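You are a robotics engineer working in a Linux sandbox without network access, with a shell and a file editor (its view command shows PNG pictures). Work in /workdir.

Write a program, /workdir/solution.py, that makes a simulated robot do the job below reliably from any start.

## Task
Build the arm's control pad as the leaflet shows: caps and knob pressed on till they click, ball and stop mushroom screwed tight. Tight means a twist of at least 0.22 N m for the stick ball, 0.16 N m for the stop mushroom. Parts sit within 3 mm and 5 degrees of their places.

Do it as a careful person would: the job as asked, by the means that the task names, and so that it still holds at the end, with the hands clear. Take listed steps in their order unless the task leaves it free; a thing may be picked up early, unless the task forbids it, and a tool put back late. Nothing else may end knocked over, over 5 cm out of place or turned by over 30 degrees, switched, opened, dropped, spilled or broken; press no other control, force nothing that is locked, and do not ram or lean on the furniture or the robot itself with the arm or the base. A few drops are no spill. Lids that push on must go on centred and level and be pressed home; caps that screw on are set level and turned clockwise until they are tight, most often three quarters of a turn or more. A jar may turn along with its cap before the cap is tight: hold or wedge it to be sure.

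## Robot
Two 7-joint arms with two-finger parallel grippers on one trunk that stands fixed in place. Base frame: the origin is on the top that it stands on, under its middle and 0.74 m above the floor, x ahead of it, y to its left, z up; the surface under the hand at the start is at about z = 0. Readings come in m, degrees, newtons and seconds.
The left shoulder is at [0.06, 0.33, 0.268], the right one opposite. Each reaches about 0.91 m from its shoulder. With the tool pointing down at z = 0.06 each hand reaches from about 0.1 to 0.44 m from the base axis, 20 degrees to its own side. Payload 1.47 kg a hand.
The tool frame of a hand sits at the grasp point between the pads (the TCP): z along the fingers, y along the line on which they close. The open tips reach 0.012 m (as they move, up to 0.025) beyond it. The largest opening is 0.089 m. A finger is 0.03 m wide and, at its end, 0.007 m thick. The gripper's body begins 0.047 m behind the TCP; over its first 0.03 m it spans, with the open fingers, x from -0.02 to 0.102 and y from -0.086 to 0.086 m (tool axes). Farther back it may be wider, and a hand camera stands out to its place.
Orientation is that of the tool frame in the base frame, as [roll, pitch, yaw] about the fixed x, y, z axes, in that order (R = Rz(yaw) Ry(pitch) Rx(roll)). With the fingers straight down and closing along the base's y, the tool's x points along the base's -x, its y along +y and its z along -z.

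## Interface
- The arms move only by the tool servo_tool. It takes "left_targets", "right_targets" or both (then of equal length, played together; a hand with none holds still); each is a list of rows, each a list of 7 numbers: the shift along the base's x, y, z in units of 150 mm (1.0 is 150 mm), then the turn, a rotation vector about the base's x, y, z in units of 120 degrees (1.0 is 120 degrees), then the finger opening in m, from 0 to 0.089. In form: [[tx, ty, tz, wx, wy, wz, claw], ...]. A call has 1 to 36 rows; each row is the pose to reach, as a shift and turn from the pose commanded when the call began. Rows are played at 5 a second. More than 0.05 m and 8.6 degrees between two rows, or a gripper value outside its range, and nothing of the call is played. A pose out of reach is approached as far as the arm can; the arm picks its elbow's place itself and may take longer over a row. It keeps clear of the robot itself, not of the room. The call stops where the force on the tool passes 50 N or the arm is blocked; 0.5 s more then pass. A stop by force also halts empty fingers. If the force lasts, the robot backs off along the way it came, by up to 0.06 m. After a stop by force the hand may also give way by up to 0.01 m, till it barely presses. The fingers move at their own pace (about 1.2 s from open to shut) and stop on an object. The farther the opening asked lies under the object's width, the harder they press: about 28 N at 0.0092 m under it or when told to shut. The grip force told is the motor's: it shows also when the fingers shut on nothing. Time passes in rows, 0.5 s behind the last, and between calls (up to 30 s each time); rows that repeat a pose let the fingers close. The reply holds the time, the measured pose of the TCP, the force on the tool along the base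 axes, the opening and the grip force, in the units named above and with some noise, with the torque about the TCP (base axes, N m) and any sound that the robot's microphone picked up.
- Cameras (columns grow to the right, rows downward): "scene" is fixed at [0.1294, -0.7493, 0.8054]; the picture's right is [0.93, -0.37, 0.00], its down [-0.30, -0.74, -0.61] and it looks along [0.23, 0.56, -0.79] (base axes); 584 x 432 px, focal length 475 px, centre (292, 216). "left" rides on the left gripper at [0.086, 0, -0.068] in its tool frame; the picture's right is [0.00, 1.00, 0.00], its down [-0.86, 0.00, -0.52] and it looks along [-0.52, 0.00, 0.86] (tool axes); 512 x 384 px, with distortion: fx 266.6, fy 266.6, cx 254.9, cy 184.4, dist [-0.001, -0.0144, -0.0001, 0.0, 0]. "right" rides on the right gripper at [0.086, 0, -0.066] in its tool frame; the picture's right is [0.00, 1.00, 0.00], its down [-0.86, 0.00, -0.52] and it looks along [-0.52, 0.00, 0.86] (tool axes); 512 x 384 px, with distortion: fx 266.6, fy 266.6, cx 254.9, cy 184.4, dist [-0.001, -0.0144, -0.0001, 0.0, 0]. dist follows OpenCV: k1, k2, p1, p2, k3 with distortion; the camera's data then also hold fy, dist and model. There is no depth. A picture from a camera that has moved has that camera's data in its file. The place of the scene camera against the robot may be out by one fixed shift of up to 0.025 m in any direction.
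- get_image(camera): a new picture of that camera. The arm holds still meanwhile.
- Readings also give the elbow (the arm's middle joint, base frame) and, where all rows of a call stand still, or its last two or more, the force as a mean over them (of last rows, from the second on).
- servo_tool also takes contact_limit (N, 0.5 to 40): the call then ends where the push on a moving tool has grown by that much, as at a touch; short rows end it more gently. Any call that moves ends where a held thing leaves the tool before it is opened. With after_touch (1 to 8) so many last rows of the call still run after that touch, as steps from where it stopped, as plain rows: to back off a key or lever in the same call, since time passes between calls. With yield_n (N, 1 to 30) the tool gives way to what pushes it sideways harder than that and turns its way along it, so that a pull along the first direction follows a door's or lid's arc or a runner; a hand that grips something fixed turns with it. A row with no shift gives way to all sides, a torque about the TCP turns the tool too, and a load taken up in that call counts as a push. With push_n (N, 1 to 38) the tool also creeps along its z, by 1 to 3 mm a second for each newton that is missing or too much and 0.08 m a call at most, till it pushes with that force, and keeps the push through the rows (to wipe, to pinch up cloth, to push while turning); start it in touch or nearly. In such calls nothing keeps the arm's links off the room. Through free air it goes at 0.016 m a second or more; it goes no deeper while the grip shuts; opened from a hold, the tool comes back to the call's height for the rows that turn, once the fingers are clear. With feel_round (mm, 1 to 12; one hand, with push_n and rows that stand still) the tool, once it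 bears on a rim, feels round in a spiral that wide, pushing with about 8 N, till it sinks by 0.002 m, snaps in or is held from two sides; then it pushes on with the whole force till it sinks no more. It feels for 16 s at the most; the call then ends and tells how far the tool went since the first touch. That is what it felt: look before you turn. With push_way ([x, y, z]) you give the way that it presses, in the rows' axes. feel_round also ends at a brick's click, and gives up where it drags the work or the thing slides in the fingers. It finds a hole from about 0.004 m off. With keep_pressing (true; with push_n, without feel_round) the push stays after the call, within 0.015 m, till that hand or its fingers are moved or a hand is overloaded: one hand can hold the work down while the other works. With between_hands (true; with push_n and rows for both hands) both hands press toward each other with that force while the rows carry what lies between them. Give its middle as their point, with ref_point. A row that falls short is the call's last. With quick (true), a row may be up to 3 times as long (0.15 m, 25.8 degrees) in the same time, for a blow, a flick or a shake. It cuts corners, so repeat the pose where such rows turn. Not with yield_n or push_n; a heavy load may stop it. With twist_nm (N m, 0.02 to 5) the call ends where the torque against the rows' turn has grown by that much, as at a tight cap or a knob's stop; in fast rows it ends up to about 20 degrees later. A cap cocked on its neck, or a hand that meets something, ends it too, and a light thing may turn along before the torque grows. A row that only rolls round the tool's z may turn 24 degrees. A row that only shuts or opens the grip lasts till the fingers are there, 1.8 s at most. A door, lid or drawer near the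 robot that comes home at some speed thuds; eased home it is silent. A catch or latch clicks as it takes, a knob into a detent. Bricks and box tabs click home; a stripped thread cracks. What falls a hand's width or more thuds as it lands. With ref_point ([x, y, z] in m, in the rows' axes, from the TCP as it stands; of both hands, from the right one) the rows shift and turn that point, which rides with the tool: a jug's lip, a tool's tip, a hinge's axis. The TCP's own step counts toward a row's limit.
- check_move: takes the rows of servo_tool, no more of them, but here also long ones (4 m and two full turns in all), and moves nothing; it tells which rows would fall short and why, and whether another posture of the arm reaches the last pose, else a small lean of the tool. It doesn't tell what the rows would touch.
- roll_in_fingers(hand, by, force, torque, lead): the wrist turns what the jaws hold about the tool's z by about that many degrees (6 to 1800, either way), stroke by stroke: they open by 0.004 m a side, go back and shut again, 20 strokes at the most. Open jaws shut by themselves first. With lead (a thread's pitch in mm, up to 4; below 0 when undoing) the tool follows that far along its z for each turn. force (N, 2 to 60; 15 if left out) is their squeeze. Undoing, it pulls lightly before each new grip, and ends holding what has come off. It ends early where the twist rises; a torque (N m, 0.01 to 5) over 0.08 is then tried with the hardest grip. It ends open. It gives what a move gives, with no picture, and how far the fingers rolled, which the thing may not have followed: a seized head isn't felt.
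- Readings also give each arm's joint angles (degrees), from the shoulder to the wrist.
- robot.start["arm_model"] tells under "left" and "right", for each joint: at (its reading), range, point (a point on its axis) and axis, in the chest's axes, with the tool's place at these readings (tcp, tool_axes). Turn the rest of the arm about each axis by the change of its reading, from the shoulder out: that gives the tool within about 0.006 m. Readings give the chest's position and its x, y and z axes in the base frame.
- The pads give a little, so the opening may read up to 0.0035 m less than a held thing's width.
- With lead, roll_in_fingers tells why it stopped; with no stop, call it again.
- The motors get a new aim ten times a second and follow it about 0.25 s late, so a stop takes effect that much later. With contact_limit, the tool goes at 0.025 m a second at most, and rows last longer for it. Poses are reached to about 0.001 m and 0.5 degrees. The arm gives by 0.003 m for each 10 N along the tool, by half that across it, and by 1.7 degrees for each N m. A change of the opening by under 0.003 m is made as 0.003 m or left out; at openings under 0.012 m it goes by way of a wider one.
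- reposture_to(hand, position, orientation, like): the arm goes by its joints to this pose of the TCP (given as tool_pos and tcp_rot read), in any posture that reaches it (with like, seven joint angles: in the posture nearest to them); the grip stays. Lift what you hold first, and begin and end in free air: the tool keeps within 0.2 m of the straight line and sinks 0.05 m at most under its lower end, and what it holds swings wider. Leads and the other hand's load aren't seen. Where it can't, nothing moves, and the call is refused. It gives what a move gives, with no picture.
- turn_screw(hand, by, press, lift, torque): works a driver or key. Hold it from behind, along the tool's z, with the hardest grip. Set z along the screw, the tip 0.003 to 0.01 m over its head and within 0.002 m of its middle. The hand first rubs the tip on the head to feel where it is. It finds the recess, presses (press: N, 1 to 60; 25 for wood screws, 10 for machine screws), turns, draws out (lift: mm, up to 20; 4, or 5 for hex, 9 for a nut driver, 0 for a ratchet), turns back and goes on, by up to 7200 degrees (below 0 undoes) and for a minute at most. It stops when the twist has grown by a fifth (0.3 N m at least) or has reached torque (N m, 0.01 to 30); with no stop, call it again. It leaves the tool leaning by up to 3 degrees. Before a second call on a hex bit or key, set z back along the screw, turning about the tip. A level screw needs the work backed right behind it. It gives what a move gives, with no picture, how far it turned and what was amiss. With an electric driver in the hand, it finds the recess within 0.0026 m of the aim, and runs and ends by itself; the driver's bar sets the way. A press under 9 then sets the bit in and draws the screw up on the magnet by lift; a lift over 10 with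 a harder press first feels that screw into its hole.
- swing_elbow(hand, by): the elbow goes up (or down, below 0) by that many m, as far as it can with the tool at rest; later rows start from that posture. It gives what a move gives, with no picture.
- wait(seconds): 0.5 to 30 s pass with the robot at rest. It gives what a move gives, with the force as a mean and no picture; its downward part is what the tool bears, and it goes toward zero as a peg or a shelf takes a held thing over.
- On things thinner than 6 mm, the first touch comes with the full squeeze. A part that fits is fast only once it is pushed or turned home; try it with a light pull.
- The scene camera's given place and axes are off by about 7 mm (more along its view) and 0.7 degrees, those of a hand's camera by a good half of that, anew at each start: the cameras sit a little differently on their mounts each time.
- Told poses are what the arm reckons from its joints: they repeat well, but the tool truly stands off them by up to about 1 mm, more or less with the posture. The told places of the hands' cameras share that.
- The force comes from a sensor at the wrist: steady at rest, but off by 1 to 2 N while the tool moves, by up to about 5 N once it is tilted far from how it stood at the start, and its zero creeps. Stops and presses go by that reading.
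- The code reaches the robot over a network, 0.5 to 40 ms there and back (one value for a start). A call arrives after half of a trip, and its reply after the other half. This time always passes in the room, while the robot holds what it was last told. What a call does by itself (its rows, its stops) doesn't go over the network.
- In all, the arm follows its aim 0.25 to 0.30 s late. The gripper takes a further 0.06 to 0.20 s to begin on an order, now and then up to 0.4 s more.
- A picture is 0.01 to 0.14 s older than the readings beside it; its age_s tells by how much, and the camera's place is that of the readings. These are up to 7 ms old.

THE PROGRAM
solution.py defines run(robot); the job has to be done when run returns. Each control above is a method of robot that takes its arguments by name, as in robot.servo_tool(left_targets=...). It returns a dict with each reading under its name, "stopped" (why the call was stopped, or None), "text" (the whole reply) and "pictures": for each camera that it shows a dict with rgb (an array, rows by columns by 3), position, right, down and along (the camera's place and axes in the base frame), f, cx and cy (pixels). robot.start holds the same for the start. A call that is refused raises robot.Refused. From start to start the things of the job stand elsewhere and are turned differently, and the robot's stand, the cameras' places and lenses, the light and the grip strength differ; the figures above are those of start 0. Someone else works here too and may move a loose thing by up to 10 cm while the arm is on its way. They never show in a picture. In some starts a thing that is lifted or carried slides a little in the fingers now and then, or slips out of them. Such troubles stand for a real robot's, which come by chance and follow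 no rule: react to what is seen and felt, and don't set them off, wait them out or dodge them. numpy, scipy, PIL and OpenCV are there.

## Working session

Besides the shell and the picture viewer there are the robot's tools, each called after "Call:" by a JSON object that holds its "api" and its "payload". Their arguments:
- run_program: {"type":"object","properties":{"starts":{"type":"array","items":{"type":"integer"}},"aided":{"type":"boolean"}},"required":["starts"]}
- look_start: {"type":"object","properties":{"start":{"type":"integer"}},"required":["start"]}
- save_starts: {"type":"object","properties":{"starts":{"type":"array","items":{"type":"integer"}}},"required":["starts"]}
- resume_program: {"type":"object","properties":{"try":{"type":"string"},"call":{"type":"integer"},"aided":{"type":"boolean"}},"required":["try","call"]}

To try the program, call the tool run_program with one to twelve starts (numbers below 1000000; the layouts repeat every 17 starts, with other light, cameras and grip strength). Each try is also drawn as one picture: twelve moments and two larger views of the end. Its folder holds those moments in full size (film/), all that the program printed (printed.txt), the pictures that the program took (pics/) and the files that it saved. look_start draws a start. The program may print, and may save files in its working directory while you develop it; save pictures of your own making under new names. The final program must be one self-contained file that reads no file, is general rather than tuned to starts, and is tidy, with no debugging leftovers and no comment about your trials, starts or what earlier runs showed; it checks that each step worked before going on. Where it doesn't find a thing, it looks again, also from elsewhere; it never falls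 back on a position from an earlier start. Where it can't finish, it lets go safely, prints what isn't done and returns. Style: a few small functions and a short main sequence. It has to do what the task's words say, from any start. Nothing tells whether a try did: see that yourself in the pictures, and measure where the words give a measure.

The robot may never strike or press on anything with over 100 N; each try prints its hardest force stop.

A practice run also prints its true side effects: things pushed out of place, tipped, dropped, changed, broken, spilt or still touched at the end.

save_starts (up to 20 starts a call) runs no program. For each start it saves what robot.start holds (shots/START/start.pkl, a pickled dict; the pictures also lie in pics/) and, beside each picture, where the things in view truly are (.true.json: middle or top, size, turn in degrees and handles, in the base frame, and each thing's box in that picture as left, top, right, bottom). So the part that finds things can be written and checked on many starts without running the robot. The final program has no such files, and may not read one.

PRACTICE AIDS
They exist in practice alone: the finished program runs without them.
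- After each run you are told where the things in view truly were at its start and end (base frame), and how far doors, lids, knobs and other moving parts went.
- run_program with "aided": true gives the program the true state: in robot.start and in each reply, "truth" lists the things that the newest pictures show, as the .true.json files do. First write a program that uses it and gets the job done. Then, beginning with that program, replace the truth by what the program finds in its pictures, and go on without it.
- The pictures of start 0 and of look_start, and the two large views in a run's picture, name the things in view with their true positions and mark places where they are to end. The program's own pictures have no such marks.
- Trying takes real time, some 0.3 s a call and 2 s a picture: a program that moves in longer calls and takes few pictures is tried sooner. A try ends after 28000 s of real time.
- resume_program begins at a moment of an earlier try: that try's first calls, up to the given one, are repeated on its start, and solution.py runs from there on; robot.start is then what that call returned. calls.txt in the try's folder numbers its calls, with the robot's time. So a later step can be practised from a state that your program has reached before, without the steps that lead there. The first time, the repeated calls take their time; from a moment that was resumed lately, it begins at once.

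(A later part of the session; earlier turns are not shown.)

```bash
cd /workdir; cat build.sh; wc -l src/*.py; cat src/a_head.py src/a_kinds.py src/b_view.py src/c_labels.py
```

```text
#!/bin/bash
cd /workdir; cat src/*.py > solution.py; [ "$1" = final ] || cat dev.py devopt.py >> solution.py; python3 -m pyflakes solution.py 2>/dev/null; python3 -c "import solution"; wc -l solution.py
   78 src/a_head.py
   46 src/a_kinds.py
   64 src/b_view.py
   98 src/c_labels.py
  161 src/d_arm.py
  165 src/e_room.py
  235 src/f_parts.py
   88 src/g_find.py
  157 src/h_pick.py
  134 src/i_place.py
   63 src/z_main.py
 1289 total
"""Builds the arm's control pad: rings, caps, knob, collar, mushroom, disc, sleeve and ball.

The arm nearer to the console reads its printed labels to locate it and to calibrate its camera. Then,
step by step, it looks for the part, takes it, checks it in the fingers, slips it onto its post, presses
or screws it home and looks at the result. The other arm brings over what the first cannot reach.

Lengths are in millimetres and angles in degrees. Places on the console are given as (u, v):
u to the right and v away from a reader of its labels, from the middle of its top.
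"""
from collections import namedtuple
from contextlib import suppress
from functools import lru_cache
from itertools import accumulate, cycle, islice, pairwise, product

import cv2
import numpy as np
from scipy.ndimage import gaussian_filter1d
from scipy.optimize import least_squares
from scipy.spatial.distance import cdist
from scipy.spatial.transform import Rotation

UP = np.array([0.0, 0.0, 1.0])
WIDE = 89.0  # the largest opening of the fingers
TRAVEL = 140.0  # the height at which a hand carries a part

# The robot: where its arms stand, its feet as (x, y, radius, height) and its mast as balls (x, y, z, radius).
BASES = {"left": np.array([60.0, 330.0]), "right": np.array([60.0, -330.0])}
ROBOT_PILLARS = [(0, 0, 48, 110), (45, 0, 32, 120), (-50, 0, 35, 130),
                 *((x + dx, y, radius, height) for x, y in BASES.values()
                   for dx, radius, height in ((0, 64, 14), (0, 48, 310), (-70, 28, 60)))]
MAST = np.array([*((-0.27 * (z - 120), 0, z, 26) for z in range(120, 721, 30)), (-120, 0, 800, 110)])

# The console: half its length and width, the height of its top, its posts (with the radius and height
# that the tall ones take up) and its printed labels.
HALF, TOP = np.array([145.0, 80.0]), 36.0
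POSTS = {"HOME": (0, 21), "SLOW": (50, 21), "GRIP": (0, -37), "DROP": (50, -37), "TURN": (100, -37),
         "SPEED": (-62, 51), "STOP": (112, 35), "MOVE": (-85, -23)}
POST_ROOM = {"SPEED": (11, 61), "STOP": (24, 78), "MOVE": (21, 102)}
LABELS = {"HOME": (0, -3), "SLOW": (50, -3), "GRIP": (0, -61), "DROP": (50, -61), "TURN": (100, -61),
          "SPEED": (-62, 32), "MOVE": (-85, -55)}
LABEL_HALF = np.array([20.0, 5.5])
LETTER_WIDTHS = {"I": 3.06, "LT": 6.72, "EPSV": 7.34, "DHNRU": 7.94, "GO": 8.56, "M": 9.16, "W": 10.38}


class Trouble(Exception):
    """A step did not work and may be tried again."""


class Hopeless(Exception):
    """The job cannot be finished."""


def unit(angle):
    return np.array([np.cos(np.radians(angle)), np.sin(np.radians(angle))])


def bearing(vector):
    return np.degrees(np.arctan2(vector[1], vector[0]))


def turn_z(angle):
    return Rotation.from_euler("z", angle, degrees=True).as_matrix()


def grid(half, step):
    """Points (u, v, 0) of a rectangle round the origin, as rows by columns by 3."""
    u, v = np.meshgrid(*(np.arange(-round(h / step), round(h / step) + 1) * step for h in half))
    return np.dstack([u, v, 0 * u])


class Frame(namedtuple("Frame", "x y yaw")):
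    """Where the console or the leaflet stands."""

    def to_base(self, points):
        return np.asarray(points) @ turn_z(self.yaw).T + [self.x, self.y, 0]

    def from_base(self, points):
        return (np.asarray(points) - [self.x, self.y, 0]) @ turn_z(self.yaw)


class Kind(namedtuple("Kind", "name colour profile bore width tips rim seat home")):
    """A sort of part: its outside and its through hole as (radius, height) corners;
    its width and the height of the fingertips where it is gripped; and the height of its underside
    where it meets its post, where it rests by its weight and where it is home."""

    @property
    def radius(self):
        return max(radius for radius, _ in self.profile)

    @property
    def height(self):
        return self.profile[-1][1]


def cap(name, colour):
    return Kind(f"{name} cap", colour, ((10.6, 0), (14.7, 6.8), (14.7, 16.9), (12, 20)), (),
                width=30, tips=9, rim=52, seat=47, home=45)


WOOD, BLACK = (160, 122, 88), (44, 40, 37)
RING = Kind("ring", BLACK, ((16.8, 0.2), (17, 10.7), (15.7, 12)), ((12.5, 0.4), (12.3, 10.4)),
            width=34, tips=2, rim=41.5, seat=36, home=36)
CAPS = {"HOME": cap("white", (180, 178, 175)), "SLOW": cap("purple", (97, 46, 139)),
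        "GRIP": cap("green", (37, 114, 31)), "DROP": cap("amber", (155, 104, 15)), "TURN": cap("blue", (29, 71, 128))}
KNOB = Kind("knob", (180, 90, 35), ((11, 0.2), (11, 17.5), (8.6, 20)), (),
            width=22, tips=5, rim=51, seat=42, home=40)
COLLAR = Kind("collar", (171, 134, 25), ((23.6, 0.8), (23.7, 10.6), (22.6, 12.5)), ((11.5, 11.5), (11.5, 11.6)),
              width=47, tips=2, rim=48, seat=36, home=36)
MUSHROOM = Kind("mushroom", (133, 26, 19), ((11.4, 0), (19.9, 11.4), (20, 20.3), (16.5, 23.9), (9, 26), (0, 27)), (),
                width=40, tips=12, rim=60, seat=53, home=49.5)
DISC = Kind("dust disc", BLACK, ((20.8, 0), (21, 2.3), (10.2, 12)), (),
            width=21, tips=3, rim=70, seat=36, home=36)
SLEEVE = Kind("sleeve", WOOD, ((7.6, 20.5), (7, 22)), ((5.25, 20.3), (6, 21.8)),
              width=15.5, tips=8, rim=70, seat=48, home=48)
SPHERE = tuple((17.1 * np.cos(angle), 15 + 17.1 * np.sin(angle)) for angle in np.linspace(-1.05, 1.57, 20))
BALL = Kind("ball", (26, 101, 89), SPHERE, (),
            width=34.5, tips=7, rim=80, seat=72.5, home=69)

# The leaflet's steps, as the part and the post that it goes on.
STEPS = [*((RING, post) for post in CAPS), *((kind, post) for post, kind in CAPS.items()), (KNOB, "SPEED"),
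         (COLLAR, "STOP"), (MUSHROOM, "STOP"), (DISC, "MOVE"), (SLEEVE, "MOVE"), (BALL, "MOVE")]
KINDS = list(dict.fromkeys(kind for kind, _ in STEPS))
COLOURS = list(dict.fromkeys(kind.colour for kind in KINDS))
THREADS = {MUSHROOM: (1.25, 0.16), BALL: (1.0, 0.22)}  # the pitch, and the twist in N m that counts as tight


# ---------------------------------------------------------------- pictures

class View:
    """A picture and the place of its camera. A hand's view also knows the tool's pose."""

    def __init__(self, picture, tool=None, tool_axes=None, gap=None):
        self.rgb = picture["rgb"].astype(np.float32)
        self.focal = np.array([picture["f"], picture.get("fy", picture["f"])])
        self.centre = np.array([picture["cx"], picture["cy"]])
        self.dist = picture.get("dist", np.zeros(5))
        self.told_axes = Rotation.from_matrix(np.array([picture[k] for k in ("right", "down", "along")]).T).as_matrix()
        self.origin, self.axes = np.array(picture["position"]) * 1000, self.told_axes
        self.tool, self.tool_axes, self.gap = tool, tool_axes, gap

    def mounted(self, mount):
        """Places the camera by its mount: a shift from the tool and a small turn, in its own axes."""
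        self.origin = self.tool + self.told_axes @ mount[:3]
        self.axes = self.told_axes @ Rotation.from_rotvec(mount[3:], degrees=True).as_matrix()
        return self

    def project(self, points):
        local = (np.asarray(points) - self.origin) @ self.axes
        depth = np.maximum(local[..., 2], 1e-3)
        x, y = local[..., 0] / depth, local[..., 1] / depth
        r2 = np.minimum(x * x + y * y, 2.5)
        k1, k2, p1, p2, k3 = self.dist
        gain = 1 + r2 * (k1 + r2 * (k2 + r2 * k3)) + 2 * (p1 * y + p2 * x)
        return np.stack([x * gain + p2 * r2, y * gain + p1 * r2], -1) * self.focal + self.centre

    def inside(self, pixels, margin=1):
        return ((pixels >= margin) & (pixels <= np.array(self.rgb.shape[1::-1]) - 1 - margin)).all(-1)

    def sample(self, pixels, image=None):
        pixels = np.clip(pixels, -1e4, 1e4).astype(np.float32)
        return cv2.remap(self.rgb if image is None else image, pixels[..., 0], pixels[..., 1], cv2.INTER_LINEAR)


def warmth(rgb):
    """High on the wooden table, near zero on grey things."""
    return (rgb[..., 0] - rgb[..., 2]) / (rgb.sum(-1) + 20)


def guess_consoles(view, step=5.0, count=4):
    """Likely places of the console in a wide view: a grey rectangle with table all round it."""
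    middle = np.array([350.0, 0.0, TOP - 10])
    box = (np.abs(grid(HALF + 30, step)[..., :2]) <= HALF).all(-1)
    kernel = np.where(box, 1 / box.sum(), -1 / (~box).sum())
    found = []
    for yaw in range(-180, 1, 4):
        points = grid((520, 520), step) @ turn_z(yaw).T + middle
        pixels = view.project(points)
        seen, rgb = view.inside(pixels), view.sample(pixels)
        warm = warmth(rgb)
        grey = np.clip(2 - 3 * warm / np.percentile(warm[seen], 70), 0, 1)
        score = cv2.filter2D(np.where(seen, grey, 0.5), -1, kernel) * (np.linalg.norm(points - middle, axis=-1) < 380)
        best = np.unravel_index(score.argmax(), score.shape)
        found.append((score[best], Frame(*points[best][:2], yaw)))
    frames = []
    for _, frame in sorted(found, reverse=True):
        if all(np.hypot(frame.x - f.x, frame.y - f.y) > 50 or abs(frame.yaw - f.yaw) > 15 for f in frames):
            frames.append(frame)
    return frames[:count]


# ---------------------------------------------------------------- reading the console's labels

@lru_cache(None)
def drawn(word, step):
    """The ink of a printed label, with step mm to the pixel and rows along v."""
    widths = [next(width for letters, width in LETTER_WIDTHS.items() if letter in letters) for letter in word]
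    widths = np.array(widths) * min(1.0, 35.7 / sum(widths)) * 40
    sheet, left = np.zeros((450, 1610), np.float32), 805 - widths.sum() / 2
    for letter, width in zip(word, widths):
        glyph = cv2.putText(np.zeros((200, 200), np.uint8), letter, (40, 150), cv2.FONT_HERSHEY_SIMPLEX, 4, 1, 16)
        x, y, w, h = cv2.boundingRect(glyph)
        inset = 0 if letter in "TVW" else 24
        first, last = round(left + inset), round(left + width - inset)
        sheet[71:379, first:last] = cv2.resize(glyph[y:y + h, x:x + w].astype(np.float32), (last - first, 308))
        left += width
    small = cv2.resize(sheet[::-1], grid(LABEL_HALF, step).shape[1::-1], interpolation=cv2.INTER_AREA)
    return cv2.GaussianBlur(small, (0, 0), 1.6)


def ink(view, frame, middle, half, step):
    """How much darker than its surroundings each point of a piece of the console's top looks."""
    pixels = view.project(frame.to_base(grid(half, step) + [*middle, TOP]))
    grey = view.sample(pixels).mean(-1) + 1
    size = int(5 / step) | 1
    paper = cv2.morphologyEx(cv2.GaussianBlur(grey, (0, 0), 0.5 / step), cv2.MORPH_CLOSE, np.ones((size, size)))
    return (1 - grey / cv2.blur(paper, (size, size))) * view.inside(pixels)


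def summit(scores):
    """The highest score and its place from the middle, as columns and rows with fractions."""
    row, column = np.unravel_index(scores[1:-1, 1:-1].argmax(), np.array(scores.shape) - 2)
    near = scores[row:row + 3, column:column + 3]
    fraction = [np.clip((a - c) / min(2 * (a - 2 * b + c), -1e-6), -1, 1) for a, b, c in (near[1], near[:, 1])]
    return near[1, 1], np.array([column, row]) + 1 + fraction - (np.array(scores.shape[::-1]) - 1) / 2


def read_labels(view, frame, slack=5.0, step=0.25):
    """Pairs of a label's place on the console and its pixel, for those seen near where they are due."""
    found = []
    for word, place in LABELS.items():
        if view.inside(view.project(frame.to_base(grid(LABEL_HALF, 5.0) + [*place, TOP]))).all():
            patch = ink(view, frame, place, LABEL_HALF + slack, step)
            score, shift = summit(cv2.matchTemplate(patch, drawn(word, step), cv2.TM_CCOEFF_NORMED))
            if score > 0.78:
                found.append(([*place, TOP], view.project(frame.to_base([*(place + shift * step), TOP]))))
    return found


def search_labels(view, frame, reach=130, turn=30):
    """The place near the given one where the pattern of all labels fits best."""
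    pattern = np.zeros(grid(HALF, 1.0).shape[:2], np.float32)
    for word, place in LABELS.items():
        label = drawn(word, 1.0)
        column, row = np.round(place + HALF - LABEL_HALF).astype(int)
        pattern[row:row + label.shape[0], column:column + label.shape[1]] = label
    pattern -= cv2.GaussianBlur(pattern, (0, 0), 6)
    found = []
    for change in np.arange(-turn, turn + 1, 1.5):
        turned = frame._replace(yaw=frame.yaw + change)
        patch = np.clip(ink(view, turned, (0, 0), HALF + reach, 1.0), 0, 0.4)
        score, shift = summit(cv2.matchTemplate(patch, pattern, cv2.TM_CCORR))
        found.append((score, Frame(*turned.to_base([*shift, 0])[:2], turned.yaw)))
    return max(found)[1]


def misfit(view, frame, labels):
    return np.ravel([view.project(frame.to_base(place)) - pixel for place, pixel in labels])


def locate_console(view, frame, least=2):
    """Where the labels put the console, or None if too few of them can be read."""
    labels = read_labels(view, frame)
    if len(labels) < least:
        frame = search_labels(view, frame)
        labels = read_labels(view, frame)
    if len(labels) < least:
        return None
    fit = least_squares(lambda x: np.r_[misfit(view, Frame(*x), labels), 0.2 * (x[2] - frame.yaw)], frame,
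                        loss="soft_l1", f_scale=0.3)
    return Frame(*fit.x)


def fit_mount(views, frame, mount):
    """The camera's mount and the console's place that best explain the labels in views from all round."""
    def errors(x):
        parts = [misfit(view.mounted(x[3:]), Frame(*x[:3]), labels) for view, labels in sights]
        return np.concatenate(parts + [0.02 * (x[3:] - mount)])

    x = np.r_[frame, mount]
    for slack in (12.0, 3.0):
        sights = [(view, read_labels(view.mounted(x[3:]), Frame(*x[:3]), slack)) for view in views]
        fit = least_squares(errors, x, loss="soft_l1", f_scale=0.4)
        x = fit.x
    if sum(len(labels) > 1 for _, labels in sights) < 0.7 * len(views) or np.median(np.abs(fit.fun)) > 0.5:
        raise Trouble("the views of the console do not agree")
    return Frame(*x[:3]), x[3:]
```

```bash
cd /workdir; cat src/d_arm.py src/e_room.py src/f_parts.py
```

```text
# ---------------------------------------------------------------- moving an arm

class Pose(namedtuple("Pose", "radius azimuth height roll lean")):
    """A tool pose as seen from the arm's base. At roll 0 the camera looks outward. At lean 0 the fingers
    point down; above 0 they point the way that the camera looks."""

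    def cartesian(self, base, back=0.0):
        """The tool's point and axes, drawn back along the fingers by so much."""
        axes = Rotation.from_euler("ZY", [self.azimuth + self.roll, 180 - self.lean], degrees=True).as_matrix()
        return np.r_[base + self.radius * unit(self.azimuth), self.height] - back * axes[:, 2], axes


def tip_reach(gap):
    """How far the fingertips stand out beyond the TCP at this opening."""
    return np.interp(gap, [0, 15, 30, 40, 48, 56, 70, 89], [24.5, 25.4, 25.2, 24.5, 23.5, 22.2, 18.9, 12.3])


class Chain:
    """The joints of an arm, from the shoulder to the wrist."""

    def __init__(self, start, side):
        model = start["arm_model"][side]
        self.rest, self.axes, self.limits = (np.array(model[key]) for key in ("at", "axis", "range"))
        self.points = (np.vstack([model["point"], model["tcp"]]) + start["chest position"]) * 1000
        self.tool_axes, self.sense = np.transpose(model["tool_axes"]), np.sign(self.axes[:, 2])

    def forward(self, joints):
        """At these angles: the points of the joints and, last, of the tool; the joints' axes; the tool's axes."""
        turns = Rotation.from_rotvec(self.axes * (joints - self.rest)[:, None], degrees=True).as_matrix()
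        turns = np.array(list(accumulate(turns, np.matmul)))
        steps = np.einsum("kij,kj->ki", turns, np.diff(self.points, axis=0))
        points = np.cumsum([self.points[0], *steps], axis=0)
        return points, np.einsum("kij,kj->ki", turns, self.axes), turns[-1] @ self.tool_axes

    def solve(self, pose, swivel=0):
        """The angles for a pose with the elbow up and swung aside by the swivel, or None."""
        def errors(joints):
            points, _, reached = self.forward(joints)
            return np.r_[points[-1] - point, 200 * (reached - axes).ravel(), joints[2] - swivel]

        point, axes = pose.cartesian(self.points[0, :2])
        guess = [self.sense[0] * pose.azimuth, -20, swivel, 130, 0, 70, self.sense[6] * (pose.roll - 180)]
        fit = least_squares(errors, guess, method="lm", x_scale=1.0, xtol=1e-4, max_nfev=200)
        allowed = (self.limits[:, 0] + 1 < fit.x) & (fit.x < self.limits[:, 1] - 1) & (abs(fit.x - guess) < 110)
        return fit.x if fit.cost < 0.1 and allowed.all() else None

    def links(self, joints):
        """Balls, as x, y, z and radius, that hold the upper arm and the forearm."""
        points, axes, _ = self.forward(joints)
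        shoulder, upper, elbow, wrist = points[1:5]
        knuckle = wrist + (elbow - wrist) @ axes[4] * axes[4]
        middles = np.vstack([np.linspace(shoulder, upper, 5), elbow, np.linspace(knuckle, wrist, 6)])
        sides = np.linspace(50, 35, len(middles))[:, None] * axes[3]
        return np.c_[np.vstack([middles + sides, middles - sides]), np.full(2 * len(middles), 60)]


class Arm:
    """One arm. It keeps the pose last commanded (aim, aim_axes), the last readings, the part that it holds,
    and whether that part has clicked and how far it has been rolled."""

    def __init__(self, robot, side):
        self.robot, self.side, self.base = robot, side, BASES[side]
        self.chain, self.other = Chain(robot.start, side), None
        self.opening, self.held, self.clicked, self.rolled = WIDE, None, False, 0
        self.note(robot.start)
        self.sync()
        first = View(robot.start["pictures"][side])
        self.mount = np.r_[(first.origin - self.at) @ first.axes, 0, 0, 0]

    def note(self, reply):
        def reading(name):
            return np.array(reply[f"{self.side}_{name}"], float)

        self.at = reading("tool_pos") * 1000
        self.axes = Rotation.from_euler("xyz", reading("tcp_rot"), degrees=True).as_matrix()
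        self.force, self.torque = reading("wrist_force"), reading("ft_torque")
        self.gap, self.squeeze = reading("finger_gap") * 1000, reading("finger_force")
        self.joints, self.stopped = reading("joint angles"), reply["stopped"]
        self.clicked |= "snap" in reply["text"] or "click" in reply["text"]
        self.rolled += reply.get("fingers rolled", 0)

    def sync(self):
        """Counts further moves from where the tool reads."""
        self.aim, self.aim_axes = self.at, self.axes

    def pose_at(self, point, roll, lean=0.0):
        outward = point[:2] - self.base
        return Pose(np.linalg.norm(outward), bearing(outward), point[2], roll, lean)

    def pose(self):
        """The pose last commanded, with the roll counted as the wrist is wound."""
        roll = bearing(self.aim_axes[:, 1]) - 90 - bearing(self.aim[:2] - self.base)
        by_wrist = 180 + self.chain.sense[6] * self.joints[6]
        lean = bearing(-self.aim_axes[2, ::-2])
        return self.pose_at(self.aim, by_wrist + (roll - by_wrist + 180) % 360 - 180, lean)

    def rows(self, path):
        """The targets of servo_tool for (point, axes) rows."""
        rows, last = [], np.zeros(3)
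        for point, axes in path:
            turn = Rotation.from_matrix(axes @ self.aim_axes.T).as_rotvec(degrees=True)
            if np.linalg.norm(turn - last) > 180:
                turn *= 1 - 360 / max(np.linalg.norm(turn), 1)
            rows.append([*(point - self.aim) / 150, *turn / 120, self.opening / 1000])
            last = turn
        return {f"{self.side}_targets": rows}

    def check_held(self):
        if self.held and self.gap < self.held.gap - 5:
            raise Trouble(f"the {self.held.kind.name} is no longer in the fingers")

    def play(self, path, **options):
        """Plays (point, axes) rows. Tells whether the tool got to the last of them."""
        path = path if options else path + path[-1:]
        for first in range(0, len(path), 36):
            rows = path[first:first + 36]
            self.note(self.robot.servo_tool(**self.rows(rows), **options))
            self.aim, self.aim_axes = np.array(rows[-1][0], float), rows[-1][1]
            self.check_held()
            turned = Rotation.from_matrix(self.axes @ self.aim_axes.T).magnitude() > 0.05
            if self.stopped or turned or "push_n" in options or np.linalg.norm(self.at - self.aim) > 12:
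                self.sync()
                return False
        return True

    def line(self, point, axes=None, step=45.0):
        turn = Rotation.from_matrix((self.aim_axes if axes is None else axes) @ self.aim_axes.T).as_rotvec()
        count = int(max(np.linalg.norm(point - self.aim) / step, np.degrees(np.linalg.norm(turn)) / 8)) + 1
        return [(self.aim + (point - self.aim) * share, Rotation.from_rotvec(turn * share).as_matrix() @ self.aim_axes)
                for share in np.arange(1, count + 1) / count]

    def move(self, point, axes=None, step=45.0, **options):
        return self.play(self.line(point, axes, step), **options)

    def shift(self, way, step=45.0, **options):
        return self.move(self.aim + way, step=step, **options)

    def hold(self, rows=1, **options):
        return self.play([(self.aim, self.aim_axes)] * rows, **options)

    def grip(self, opening):
        self.opening = float(np.clip(opening, 0, WIDE))
        if abs(self.gap - self.opening) > 1:
            self.hold()

    def swing(self, joints, point, axes):
        """Goes by the joints to a pose of the tool."""
        angles = Rotation.from_matrix(axes).as_euler("xyz", degrees=True)
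        self.note(self.robot.reposture_to(hand=self.side, position=list(point / 1000), orientation=list(angles),
                                          like=list(joints)))
        self.sync()
        self.check_held()
        if self.stopped:
            raise Trouble(f"the {self.side} arm was stopped on its way ({self.stopped})")

    def look(self):
        self.sync()
        picture = self.robot.get_image(camera=self.side)["pictures"][self.side]
        return View(picture, self.at, self.axes, self.gap).mounted(self.mount)


# ---------------------------------------------------------------- keeping clear

def finger_points(opening):
    """Corners of both fingers, in the tool's axes."""
    corners = ((0, 0), (0, 7), (18, 11), (32, 11), (45, 17), (58, 28), (70, 42), (70, 0))
    return np.array([(x, side * (opening / 2 + out), tip_reach(opening) - back)
                     for x in (-15, 0, 15) for side in (-1, 1) for back, out in corners])


@lru_cache(None)
def hand_points(opening):
    """Points on the outside of the fingers, the gripper and its camera, in the tool's axes."""
    camera = [(x, y, z) for x in (60, 80, 102) for y in (-24, 0, 24) for z in (-47, -90)]
    body = [(*unit(angle) * radii, z) for angle in range(0, 360, 20)
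            for z, radii in ((-47, (20, 50)), (-77, (38, 80)), (-120, (70, 60)), (-200, (70, 50)), (-290, (50, 50)))]
    return np.vstack([finger_points(opening), camera, body])


def swept(path, opening):
    """The hand's points along (point, axes) rows."""
    return np.vstack([point + hand_points(opening) @ axes.T for point, axes in path])


def distance(points, pillars):
    """The least distance of the points from upright cylinders."""
    x, y, radius, height = np.transpose(pillars)
    return np.maximum(np.hypot(points[:, :1] - x, points[:, 1:2] - y) - radius, points[:, 2:] - height).min()


def spacing(points, balls):
    """The least distance of the points from balls."""
    return (cdist(points, balls[:, :3]) - balls[:, 3]).min()


class Bench:
    """What is known of the table: where the console and the leaflet stand, where the loose parts lie,
    which spots are still to be looked at, and which grips were blocked."""

    def __init__(self, frame):
        self.frame, self.parts, self.unseen, self.blocked = frame, [], [], []
        self.leaflet = Frame(*frame.to_base([0, 180, 0])[:2], frame.yaw)

    def near_base(self):
        return min(BASES.values(), key=lambda base: np.linalg.norm(base - self.frame[:2]))

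    def spots(self, room):
        """Points on the table round the console, nearest first, that have this much room."""
        points = self.frame.to_base(grid((480, 330), 30.0).reshape(-1, 3))
        free = [point for point in points if min(self.clearance(point), distance(point[None], ROBOT_PILLARS)) >= room]
        return sorted(free, key=lambda point: np.linalg.norm(point[:2] - self.frame[:2]))

    def doubt(self, place):
        """Marks the table round a place as the next to be looked at."""
        near = [spot for spot in self.spots(15) if np.linalg.norm(spot[:2] - place) < 130]
        self.unseen = sorted(near, key=lambda spot: np.linalg.norm(spot[:2] - place)) + self.unseen

    def forget(self, part):
        self.parts = [other for other in self.parts if np.linalg.norm(other.place - part.place) > 12]

    def was_blocked(self, part, grip):
        return any(np.linalg.norm(place - part.place) < 10 and np.allclose(failed[:3], grip[:3], atol=2)
                   for place, failed in self.blocked)

    def posts(self):
        """The posts with all that goes on them, as x, y, radius and height."""
        return [(*self.frame.to_base([*place, 0])[:2], *POST_ROOM.get(name, (17, 66)))
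                for name, place in POSTS.items()]

    def clearance(self, points, but=None):
        """How far the points stay from all that stands on the table, and from the walls."""
        points = np.reshape(points, (-1, 3))
        u, v, z = self.frame.from_base(points).T
        console = np.max([abs(u) - HALF[0], abs(v) - HALF[1], z - TOP], axis=0)
        along, behind, _ = self.leaflet.from_base(points).T
        leaflet = np.max([abs(along) - 235, 0.59 * z - 0.81 * (behind + 4), z - 270], axis=0)
        shelf = np.max([u + 150, 310 - v, 380 - z], axis=0)
        loose = [(*part.place, part.kind.radius, part.kind.height) for part in self.parts
                 if but is None or np.linalg.norm(part.place - but) > 12]
        return min(console.min(), leaflet.min(), shelf.min(), 385 - v.max(), distance(points, self.posts() + loose))


def room(arm, bench, postures, with_hand=True):
    """How far the arm stays from the room and from the rest of the robot in these postures."""
    other_hand = [(*arm.other.at - back * arm.other.axes[:, 2], 100) for back in (60, 140, 220)]
    balls = np.vstack([MAST, arm.other.chain.links(arm.other.joints), other_hand])
    links = np.vstack([arm.chain.links(joints) for joints in postures])
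    least = min(bench.clearance(links[:, :3]), spacing(links[:, :3], balls)) - links[0, 3]
    if not with_hand or least < -10:
        return least
    hand = swept([(points[-1], axes) for points, _, axes in map(arm.chain.forward, postures)], round(arm.gap))
    return min(least, bench.clearance(hand), distance(hand, ROBOT_PILLARS), spacing(hand, balls))


def between(stops, step):
    """The postures from the first stop through the others, with no joint turning by more than the step."""
    weights = np.array([1, 1, 1, 1, 1, 1, 0.25])
    legs = [np.linspace(last, first, int(max(abs(last - first) * weights) / step) + 1, endpoint=False)[::-1]
            for first, last in pairwise(stops) if max(abs(last - first)) > 0.01]
    return np.vstack(legs or stops[-1:])


def postures(arm, bench, goal, *further):
    """Joint angles with room at the goal, from which the further poses are in reach; the plainest first."""
    for swivel in (0, 30, -30, 55, -55):
        ends = [arm.chain.solve(pose, swivel) for pose in (goal, *further)]
        if any(joints is None for joints in ends):
            continue
        if min(room(arm, bench, ends[:1]), room(arm, bench, ends, with_hand=False)) > 3:
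            yield ends[0]


def waypoints(arm, goal):
    """Postures by which a way may lead: over its ends, drawn in toward the base, and then anywhere between."""
    ends, chance = (arm.pose(), goal), np.random.default_rng(0)
    for height, pose in product((230, 330, 420), ends):
        yield arm.chain.solve(pose._replace(height=height)) if height > pose.height else None
    for radius, height, pose in product((300, 200), (TRAVEL, 230, 330), ends):
        yield arm.chain.solve(Pose(radius, pose.azimuth, height, 180, 0))
    first, last = sorted(pose.azimuth for pose in ends)
    for _ in range(100):
        pose = Pose(*chance.uniform((130, first - 15, 110, 90, -25), (400, last + 15, 500, 270, 25)))
        yield arm.chain.solve(pose, chance.uniform(-70, 70))


def route(arm, bench, goal, posture):
    """Postures at which to stop on a clear way to the goal, or None. Ways grow from both ends till two meet."""
    def extended(ways, joints):
        ways = sorted((way + [joints] for way in ways), key=lambda way: len(between(way, 3)))
        return next((way for way in ways[:4] if room(arm, bench, between(way[-2:], 3)) >= least), None)

    least = min(14, room(arm, bench, [arm.joints]), room(arm, bench, [posture])) - 2
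    outward, inward = [[arm.joints]], [[posture]]
    if way := extended(outward, posture):
        return between(way, 55)
    for joints in waypoints(arm, goal):
        if joints is not None and room(arm, bench, [joints]) >= least:
            there, back = extended(outward, joints), extended(inward, joints)
            if there and back:
                return between(there + back[-2::-1], 55)
            outward += [there] if there else []
            inward += [back] if back else []
    return None


def travel(arm, bench, goal, *further):
    """Goes to the goal if there is a way, and tells whether there is."""
    for posture in islice(postures(arm, bench, goal, *further), 2):
        if (stops := route(arm, bench, goal, posture)) is not None:
            with suppress(arm.robot.Refused):
                for joints in stops[:-1]:
                    points, _, axes = arm.chain.forward(joints)
                    arm.swing(joints, points[-1], axes)
                arm.swing(posture, *goal.cartesian(arm.base))
                return True
    return False


def park(arm, bench):
    """Takes the hand high up, clear of the table and of the other arm."""
    ahead = bearing(bench.frame[:2] - arm.base)
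    goals = (Pose(330, ahead + turn, 900, 180, -100) for turn in (0, -30, 30))
    if arm.at[2] < 700 and not any(travel(arm, bench, goal) for goal in goals):
        raise Trouble(f"the {arm.side} arm cannot make way")


# ---------------------------------------------------------------- seeing parts

Part = namedtuple("Part", "kind place score")
AROUND = unit(np.arange(0, 360, 2.0)).T
WAYS = AROUND[::3]
WARM = [KNOB.colour, COLLAR.colour, CAPS["DROP"].colour]
# The tops of the pale parts: how bright they look (-1 to 1) at some radii.
PALE_TOPS = {SLEEVE: ((3.5, 6.3, 7, 9), (-1, 1, 1, 0)), CAPS["HOME"]: ((12.5, 15.5), (1, 0))}


def tint(rgb):
    """Red against green, green against blue, and some brightness. Its differences don't depend on the light."""
    return np.log(np.asarray(rgb, np.float32) + 12) @ np.float32([[1, 0, 0.12], [-1, 1, 0.12], [0, -1, 0.12]])


def cover(view, *bodies):
    """A mask of the pixels taken up by convex bodies, each given by points."""
    mask = np.zeros(view.rgb.shape[:2], np.float32)
    for points in bodies:
        pixels = view.project(points[(points - view.origin) @ view.axes[:, 2] > 15])
        if len(pixels):
            cv2.fillConvexPoly(mask, cv2.convexHull(np.round(pixels).astype(np.int32)), 1)
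    return cv2.dilate(mask, np.ones((5, 5)))


def own_fingers(view):
    """A mask of the pixels that the fingers hide."""
    points = finger_points(view.gap)
    return cover(view, *(view.tool + points[points[:, 1] * side > 0] @ view.tool_axes.T for side in (-1, 1)))


def circle(radius, height):
    return np.c_[radius * AROUND, np.full(len(AROUND), height)]


def outline(view, kind, foot):
    """Points of a part, from its foot, that lie on its outline, and the ways out of the part there, in pixels."""
    def extremes(points):
        pixels = view.project(foot + points)
        best = (pixels @ WAYS.T).argmax(0)
        return points[best], pixels[best]

    points, normals = [extremes(np.vstack([circle(*corner) for corner in kind.profile]))[0]], [WAYS]
    if kind.bore:
        ends = [extremes(circle(*corner)) for corner in kind.bore]
        for (rim, pixels), (_, other) in (ends, ends[::-1]):
            shown = (pixels @ WAYS.T <= (other * WAYS).sum(1)).all(1)
            points.append(rim[shown])
            normals.append(-WAYS[shown])
    return np.vstack(points), np.vstack(normals)


def edges(view, pixels, normals, reach):
    """Steps along each normal, and how sharply the colour changes at each of them. Hue counts more than shade."""
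    steps = np.arange(-reach - 2, reach + 2.1, 0.5)
    strip = view.sample(pixels[:, None] + steps[:, None] * normals[:, None])
    change = gaussian_filter1d(1.6 * strip - strip.mean(-1, keepdims=True), 1.5, axis=1, order=1)
    return steps[4:-4], np.linalg.norm(change, axis=-1)[:, 4:-4]


def common_offsets(sharp, normals, reach):
    """The offsets along the normals, and their weights, if the whole outline is shifted onto the sharpest edges."""
    shifts = grid((reach, reach), 0.5)[..., :2].reshape(-1, 2)
    shifts = shifts[np.linalg.norm(shifts, axis=1) <= reach]
    columns = np.round(2 * (shifts @ normals.T + reach)).astype(int)
    return normals @ shifts[np.sqrt(sharp)[np.arange(len(sharp)), columns].sum(1).argmax()], np.ones(len(sharp))


def own_offsets(steps, sharp):
    """The offset of the sharpest edge along each normal, and how sharp it is."""
    best = sharp[:, 1:-1].argmax(1) + 1
    before, peak, after = (sharp[np.arange(len(sharp)), best + k] for k in (-1, 0, 1))
    fraction = (before - after) / np.minimum(4 * (before - 2 * peak + after), -1e-6)
    return steps[best] + np.clip(fraction, -0.5, 0.5), peak


def fit_part(view, kind, foot, hidden, slack, spread):
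    """Fits an upright part's outline to the picture, starting up to slack pixels off. Spread tells how
    freely it may shift along x, y and z. Gives its foot and the share of the outline that was found."""
    def errors(x):
        off = ((view.project(foot + x[:3] + points) - pixels) * normals).sum(1) + x[3] - offsets
        return np.r_[off * weights, x / [*spread, 0.25] * 0.4]

    x, fit = np.zeros(4), None
    for reach in (slack, 2, 2):
        points, normals = outline(view, kind, foot + x[:3])
        pixels = view.project(foot + x[:3] + points)
        shown = view.inside(pixels, 3) & (view.sample(pixels[None], hidden)[0] < 0.5)
        if shown.mean() < 0.25:
            return foot, 0.0
        points, normals, pixels = points[shown], normals[shown], pixels[shown]
        steps, sharp = edges(view, pixels, normals, reach)
        if fit is None:
            offsets, weights = common_offsets(sharp, normals, reach)
        else:
            offsets, peak = own_offsets(steps, sharp)
            weights = np.minimum(peak / (np.median(peak) + 1e-6), 1)
        fit = least_squares(errors, x, loss="soft_l1", f_scale=0.25, xtol=1e-3)
        x = fit.x
    return foot + x[:3], np.mean((np.abs(fit.fun[:-4]) < 0.6 * weights) & (peak > 2))


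def hidden_table(view, bench):
    """A mask of what hides the table: the fingers, the robot's feet, the console with its posts, and the leaflet."""
    console = [bench.frame.to_base(grid(HALF, 5.0).reshape(-1, 3) + [0, 0, z]) for z in (0, TOP)]
    leaflet = bench.leaflet.to_base([(u, 0.73 * z, z) for u in range(-210, 211, 20) for z in range(0, 271, 15)])
    pillars = [np.vstack([circle(radius, z) for z in np.linspace(0 if height < TOP else TOP, height, 5)]) + [x, y, 0]
               for x, y, radius, height in [*bench.posts(), *ROBOT_PILLARS]]
    mast = np.vstack([circle(radius, z) + [x, y, 0] for x, y, z, radius in MAST[:-1]])
    beyond = 1 - cover(view, bench.frame.to_base(grid((560, 360), 20.0).reshape(-1, 3)))
    return np.max([beyond, own_fingers(view), cover(view, np.vstack(console), leaflet, mast, *pillars)], axis=0)


def sort_colours(view, table):
    """For each pixel the nearest of the parts' colours, judged against the table round it."""
    plain = np.where(table[..., None], view.rgb, np.median(view.rgb[table], axis=0)).astype(np.uint8)
    light = cv2.resize(cv2.medianBlur(plain[::4, ::4].copy(), 31), plain.shape[1::-1])
    seen = tint(cv2.GaussianBlur(view.rgb, (0, 0), 0.7) * WOOD / (light + 1.0))
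    shades = tint([np.multiply(colour, shade) + glare for colour in COLOURS for shade, glare in looks(colour)])
    return ((shades ** 2).sum(1) - 2 * seen @ shades.T).argmin(-1) // 4


def looks(colour):
    """How much of a colour, and how much white with it, may be seen in shade and in glare."""
    if colour == WOOD:
        return (0.62, 0), (0.8, 0), (1, 0), (1.2, 0)
    return ((0.8, 0), (0.9, 0), (1, 0), (1.2, 0)) if min(colour) > 100 else ((0.55, 0), (1, 0), (1.15, -10), (1, 40))


def on_plane(view, pixel, height):
    """The point on the table under where a pixel's ray crosses this height."""
    bent = np.reshape((pixel - view.centre) / view.focal, (1, 1, 2))
    ray = view.axes @ [*cv2.undistortPoints(bent, np.eye(3), np.array(view.dist, float)).ravel(), 1]
    return (view.origin + ray * (height - view.origin[2]) / min(ray[2], -1e-3)) * [1, 1, 0]


def coloured_patches(view, kind, mask):
    """Where parts of this kind would stand to make the patches of a mask."""
    for contour in cv2.findContours(np.uint8(mask), cv2.RETR_EXTERNAL, cv2.CHAIN_APPROX_SIMPLE)[0]:
        patch = cv2.moments(cv2.convexHull(contour))
        if patch["m00"] > 60:
            foot = on_plane(view, np.array([patch["m10"], patch["m01"]]) / patch["m00"], kind.height / 2)
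            rim = view.project(foot + outline(view, kind, foot)[0][:len(WAYS)])
            if 0.5 < patch["m00"] / (cv2.contourArea(np.float32(rim)) + 1) < 1.7:
                yield foot


def pale_tops(view):
    """Where the white cap and the sleeve may stand, each with a score.
    Their sides look like the table, so only their tops tell."""
    points = grid((320, 320), 1.0) + [*view.origin[:2], 20.5]
    pixels, found = view.project(points), {}
    pale = view.sample(pixels) @ np.float32([-0.3, 0.3, 1])
    for kind, (radii, shades) in PALE_TOPS.items():
        pattern = np.float32(np.interp(np.linalg.norm(grid([radii[-1] + 2] * 2, 1.0), axis=-1), radii, shades))
        score, strength = (cv2.matchTemplate(np.pad(pale, len(pattern) // 2), pattern, method)
                           for method in (cv2.TM_CCOEFF_NORMED, cv2.TM_CCOEFF))
        peaks = (score == cv2.dilate(score, np.ones((17, 17)))) & (score > 0.55)
        peaks &= strength > 8 * pattern.std() * pattern.size
        found[kind] = list(zip(points[peaks] * [1, 1, 0], score[peaks]))
    return found


def judge(view, kind, foot, colours, hidden, pale_score=0):
    """The part that best fits the picture near this foot, with a score for its outline and its colour."""
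    def share_of(classes, pixels):
        return view.sample(pixels[None], np.float32(having(colours, classes)))

    scale = view.focal[0] / np.linalg.norm(foot - view.origin)
    foot, share = fit_part(view, kind, foot, hidden, round(scale * (1 if pale_score else 4)) + 1, (20, 20, 0.5))
    middle = np.mean(kind.profile, axis=0)[1]
    place = on_plane(view, view.project(foot + middle * UP), middle)[:2]
    if kind is SLEEVE:
        alone = share_of([WOOD], view.project(foot + circle(14, kind.height))).mean() > 0.6
        return Part(kind, place, pale_score * alone)
    points, normals = outline(view, kind, foot)
    inner, outer = (share_of(alike(kind), view.project(foot + points) + off * scale * normals) for off in (-2, 4))
    tops = [colour for colour in alike(kind) if (colour == KNOB.colour) == (kind is KNOB)]
    top = share_of(tops, view.project(foot + circle(0.8 * kind.radius, min(kind.height - 2, 20)))).mean()
    score = np.sqrt(share * (pale_score or np.mean(inner * (1 - outer))))
    return Part(kind, place, score if top > (0.8 if pale_score else 0.25) else 0.0)


def having(colours, classes):
    """A mask of the pixels that were sorted into one of these colours."""
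    return np.isin(colours, [COLOURS.index(colour) for colour in classes])


def alike(kind):
    """The colours into which a part of this kind may be sorted."""
    return WARM if kind.colour in WARM else [kind.colour]


def see_kind(view, kind, colours, tops, hidden, due):
    """The parts of one kind in a view. One that is due at a place is also seen against the things behind it."""
    spots = tops.get(kind, ((foot, 0) for foot in coloured_patches(view, kind, having(colours, alike(kind)) > hidden)))
    for foot, pale_score in spots:
        if due and due.kind is kind and np.linalg.norm(foot[:2] - due.place) < 8:
            yield judge(view, kind, foot, colours, own_fingers(view), pale_score)
        elif np.linalg.norm(foot - view.origin) < 480 and in_sight(view, kind, foot, hidden):
            yield judge(view, kind, foot, colours, hidden, pale_score)
    if due and due.kind is kind and kind not in tops:
        yield judge(view, kind, np.r_[due.place, 0], colours, own_fingers(view))


def in_sight(view, kind, foot, hidden):
    pixels = view.project(foot + circle(kind.radius, kind.height))
    return view.inside(pixels, 3).all() and view.sample(pixels[None], hidden).mean() < 0.1


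def see_parts(view, bench, due=None):
    """The parts that stand on the table in this view. The bench remembers them, and where the view has looked."""
    hidden = hidden_table(view, bench)
    if hidden.mean() > 0.995:
        return []
    colours, tops = sort_colours(view, hidden < 0.5), pale_tops(view)
    seen = distinct(part for kind in KINDS for part in see_kind(view, kind, colours, tops, hidden, due)
                    if part.score > 0.5 and distance(np.array([[*part.place, -50]]), ROBOT_PILLARS) > 8)
    fresh = [part._replace(score=part.score * 200 / np.linalg.norm([*part.place, 0] - view.origin)) for part in seen]
    bench.parts = distinct(fresh + [part._replace(score=0.9 * part.score) for part in bench.parts])
    bench.unseen = [spot for spot in bench.unseen
                    if np.linalg.norm(spot - view.origin) > 380 or not in_sight(view, MUSHROOM, spot, hidden)]
    return seen


def distinct(parts):
    """The best of the parts that would overlap."""
    kept = []
    for part in sorted(parts, key=lambda part: -part.score * (0.6 if part.kind is SLEEVE else 1)):
        if all(np.linalg.norm(part.place - other.place) > 0.9 * (part.kind.radius + other.kind.radius)
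               for other in kept):
            kept.append(part)
    return kept
```

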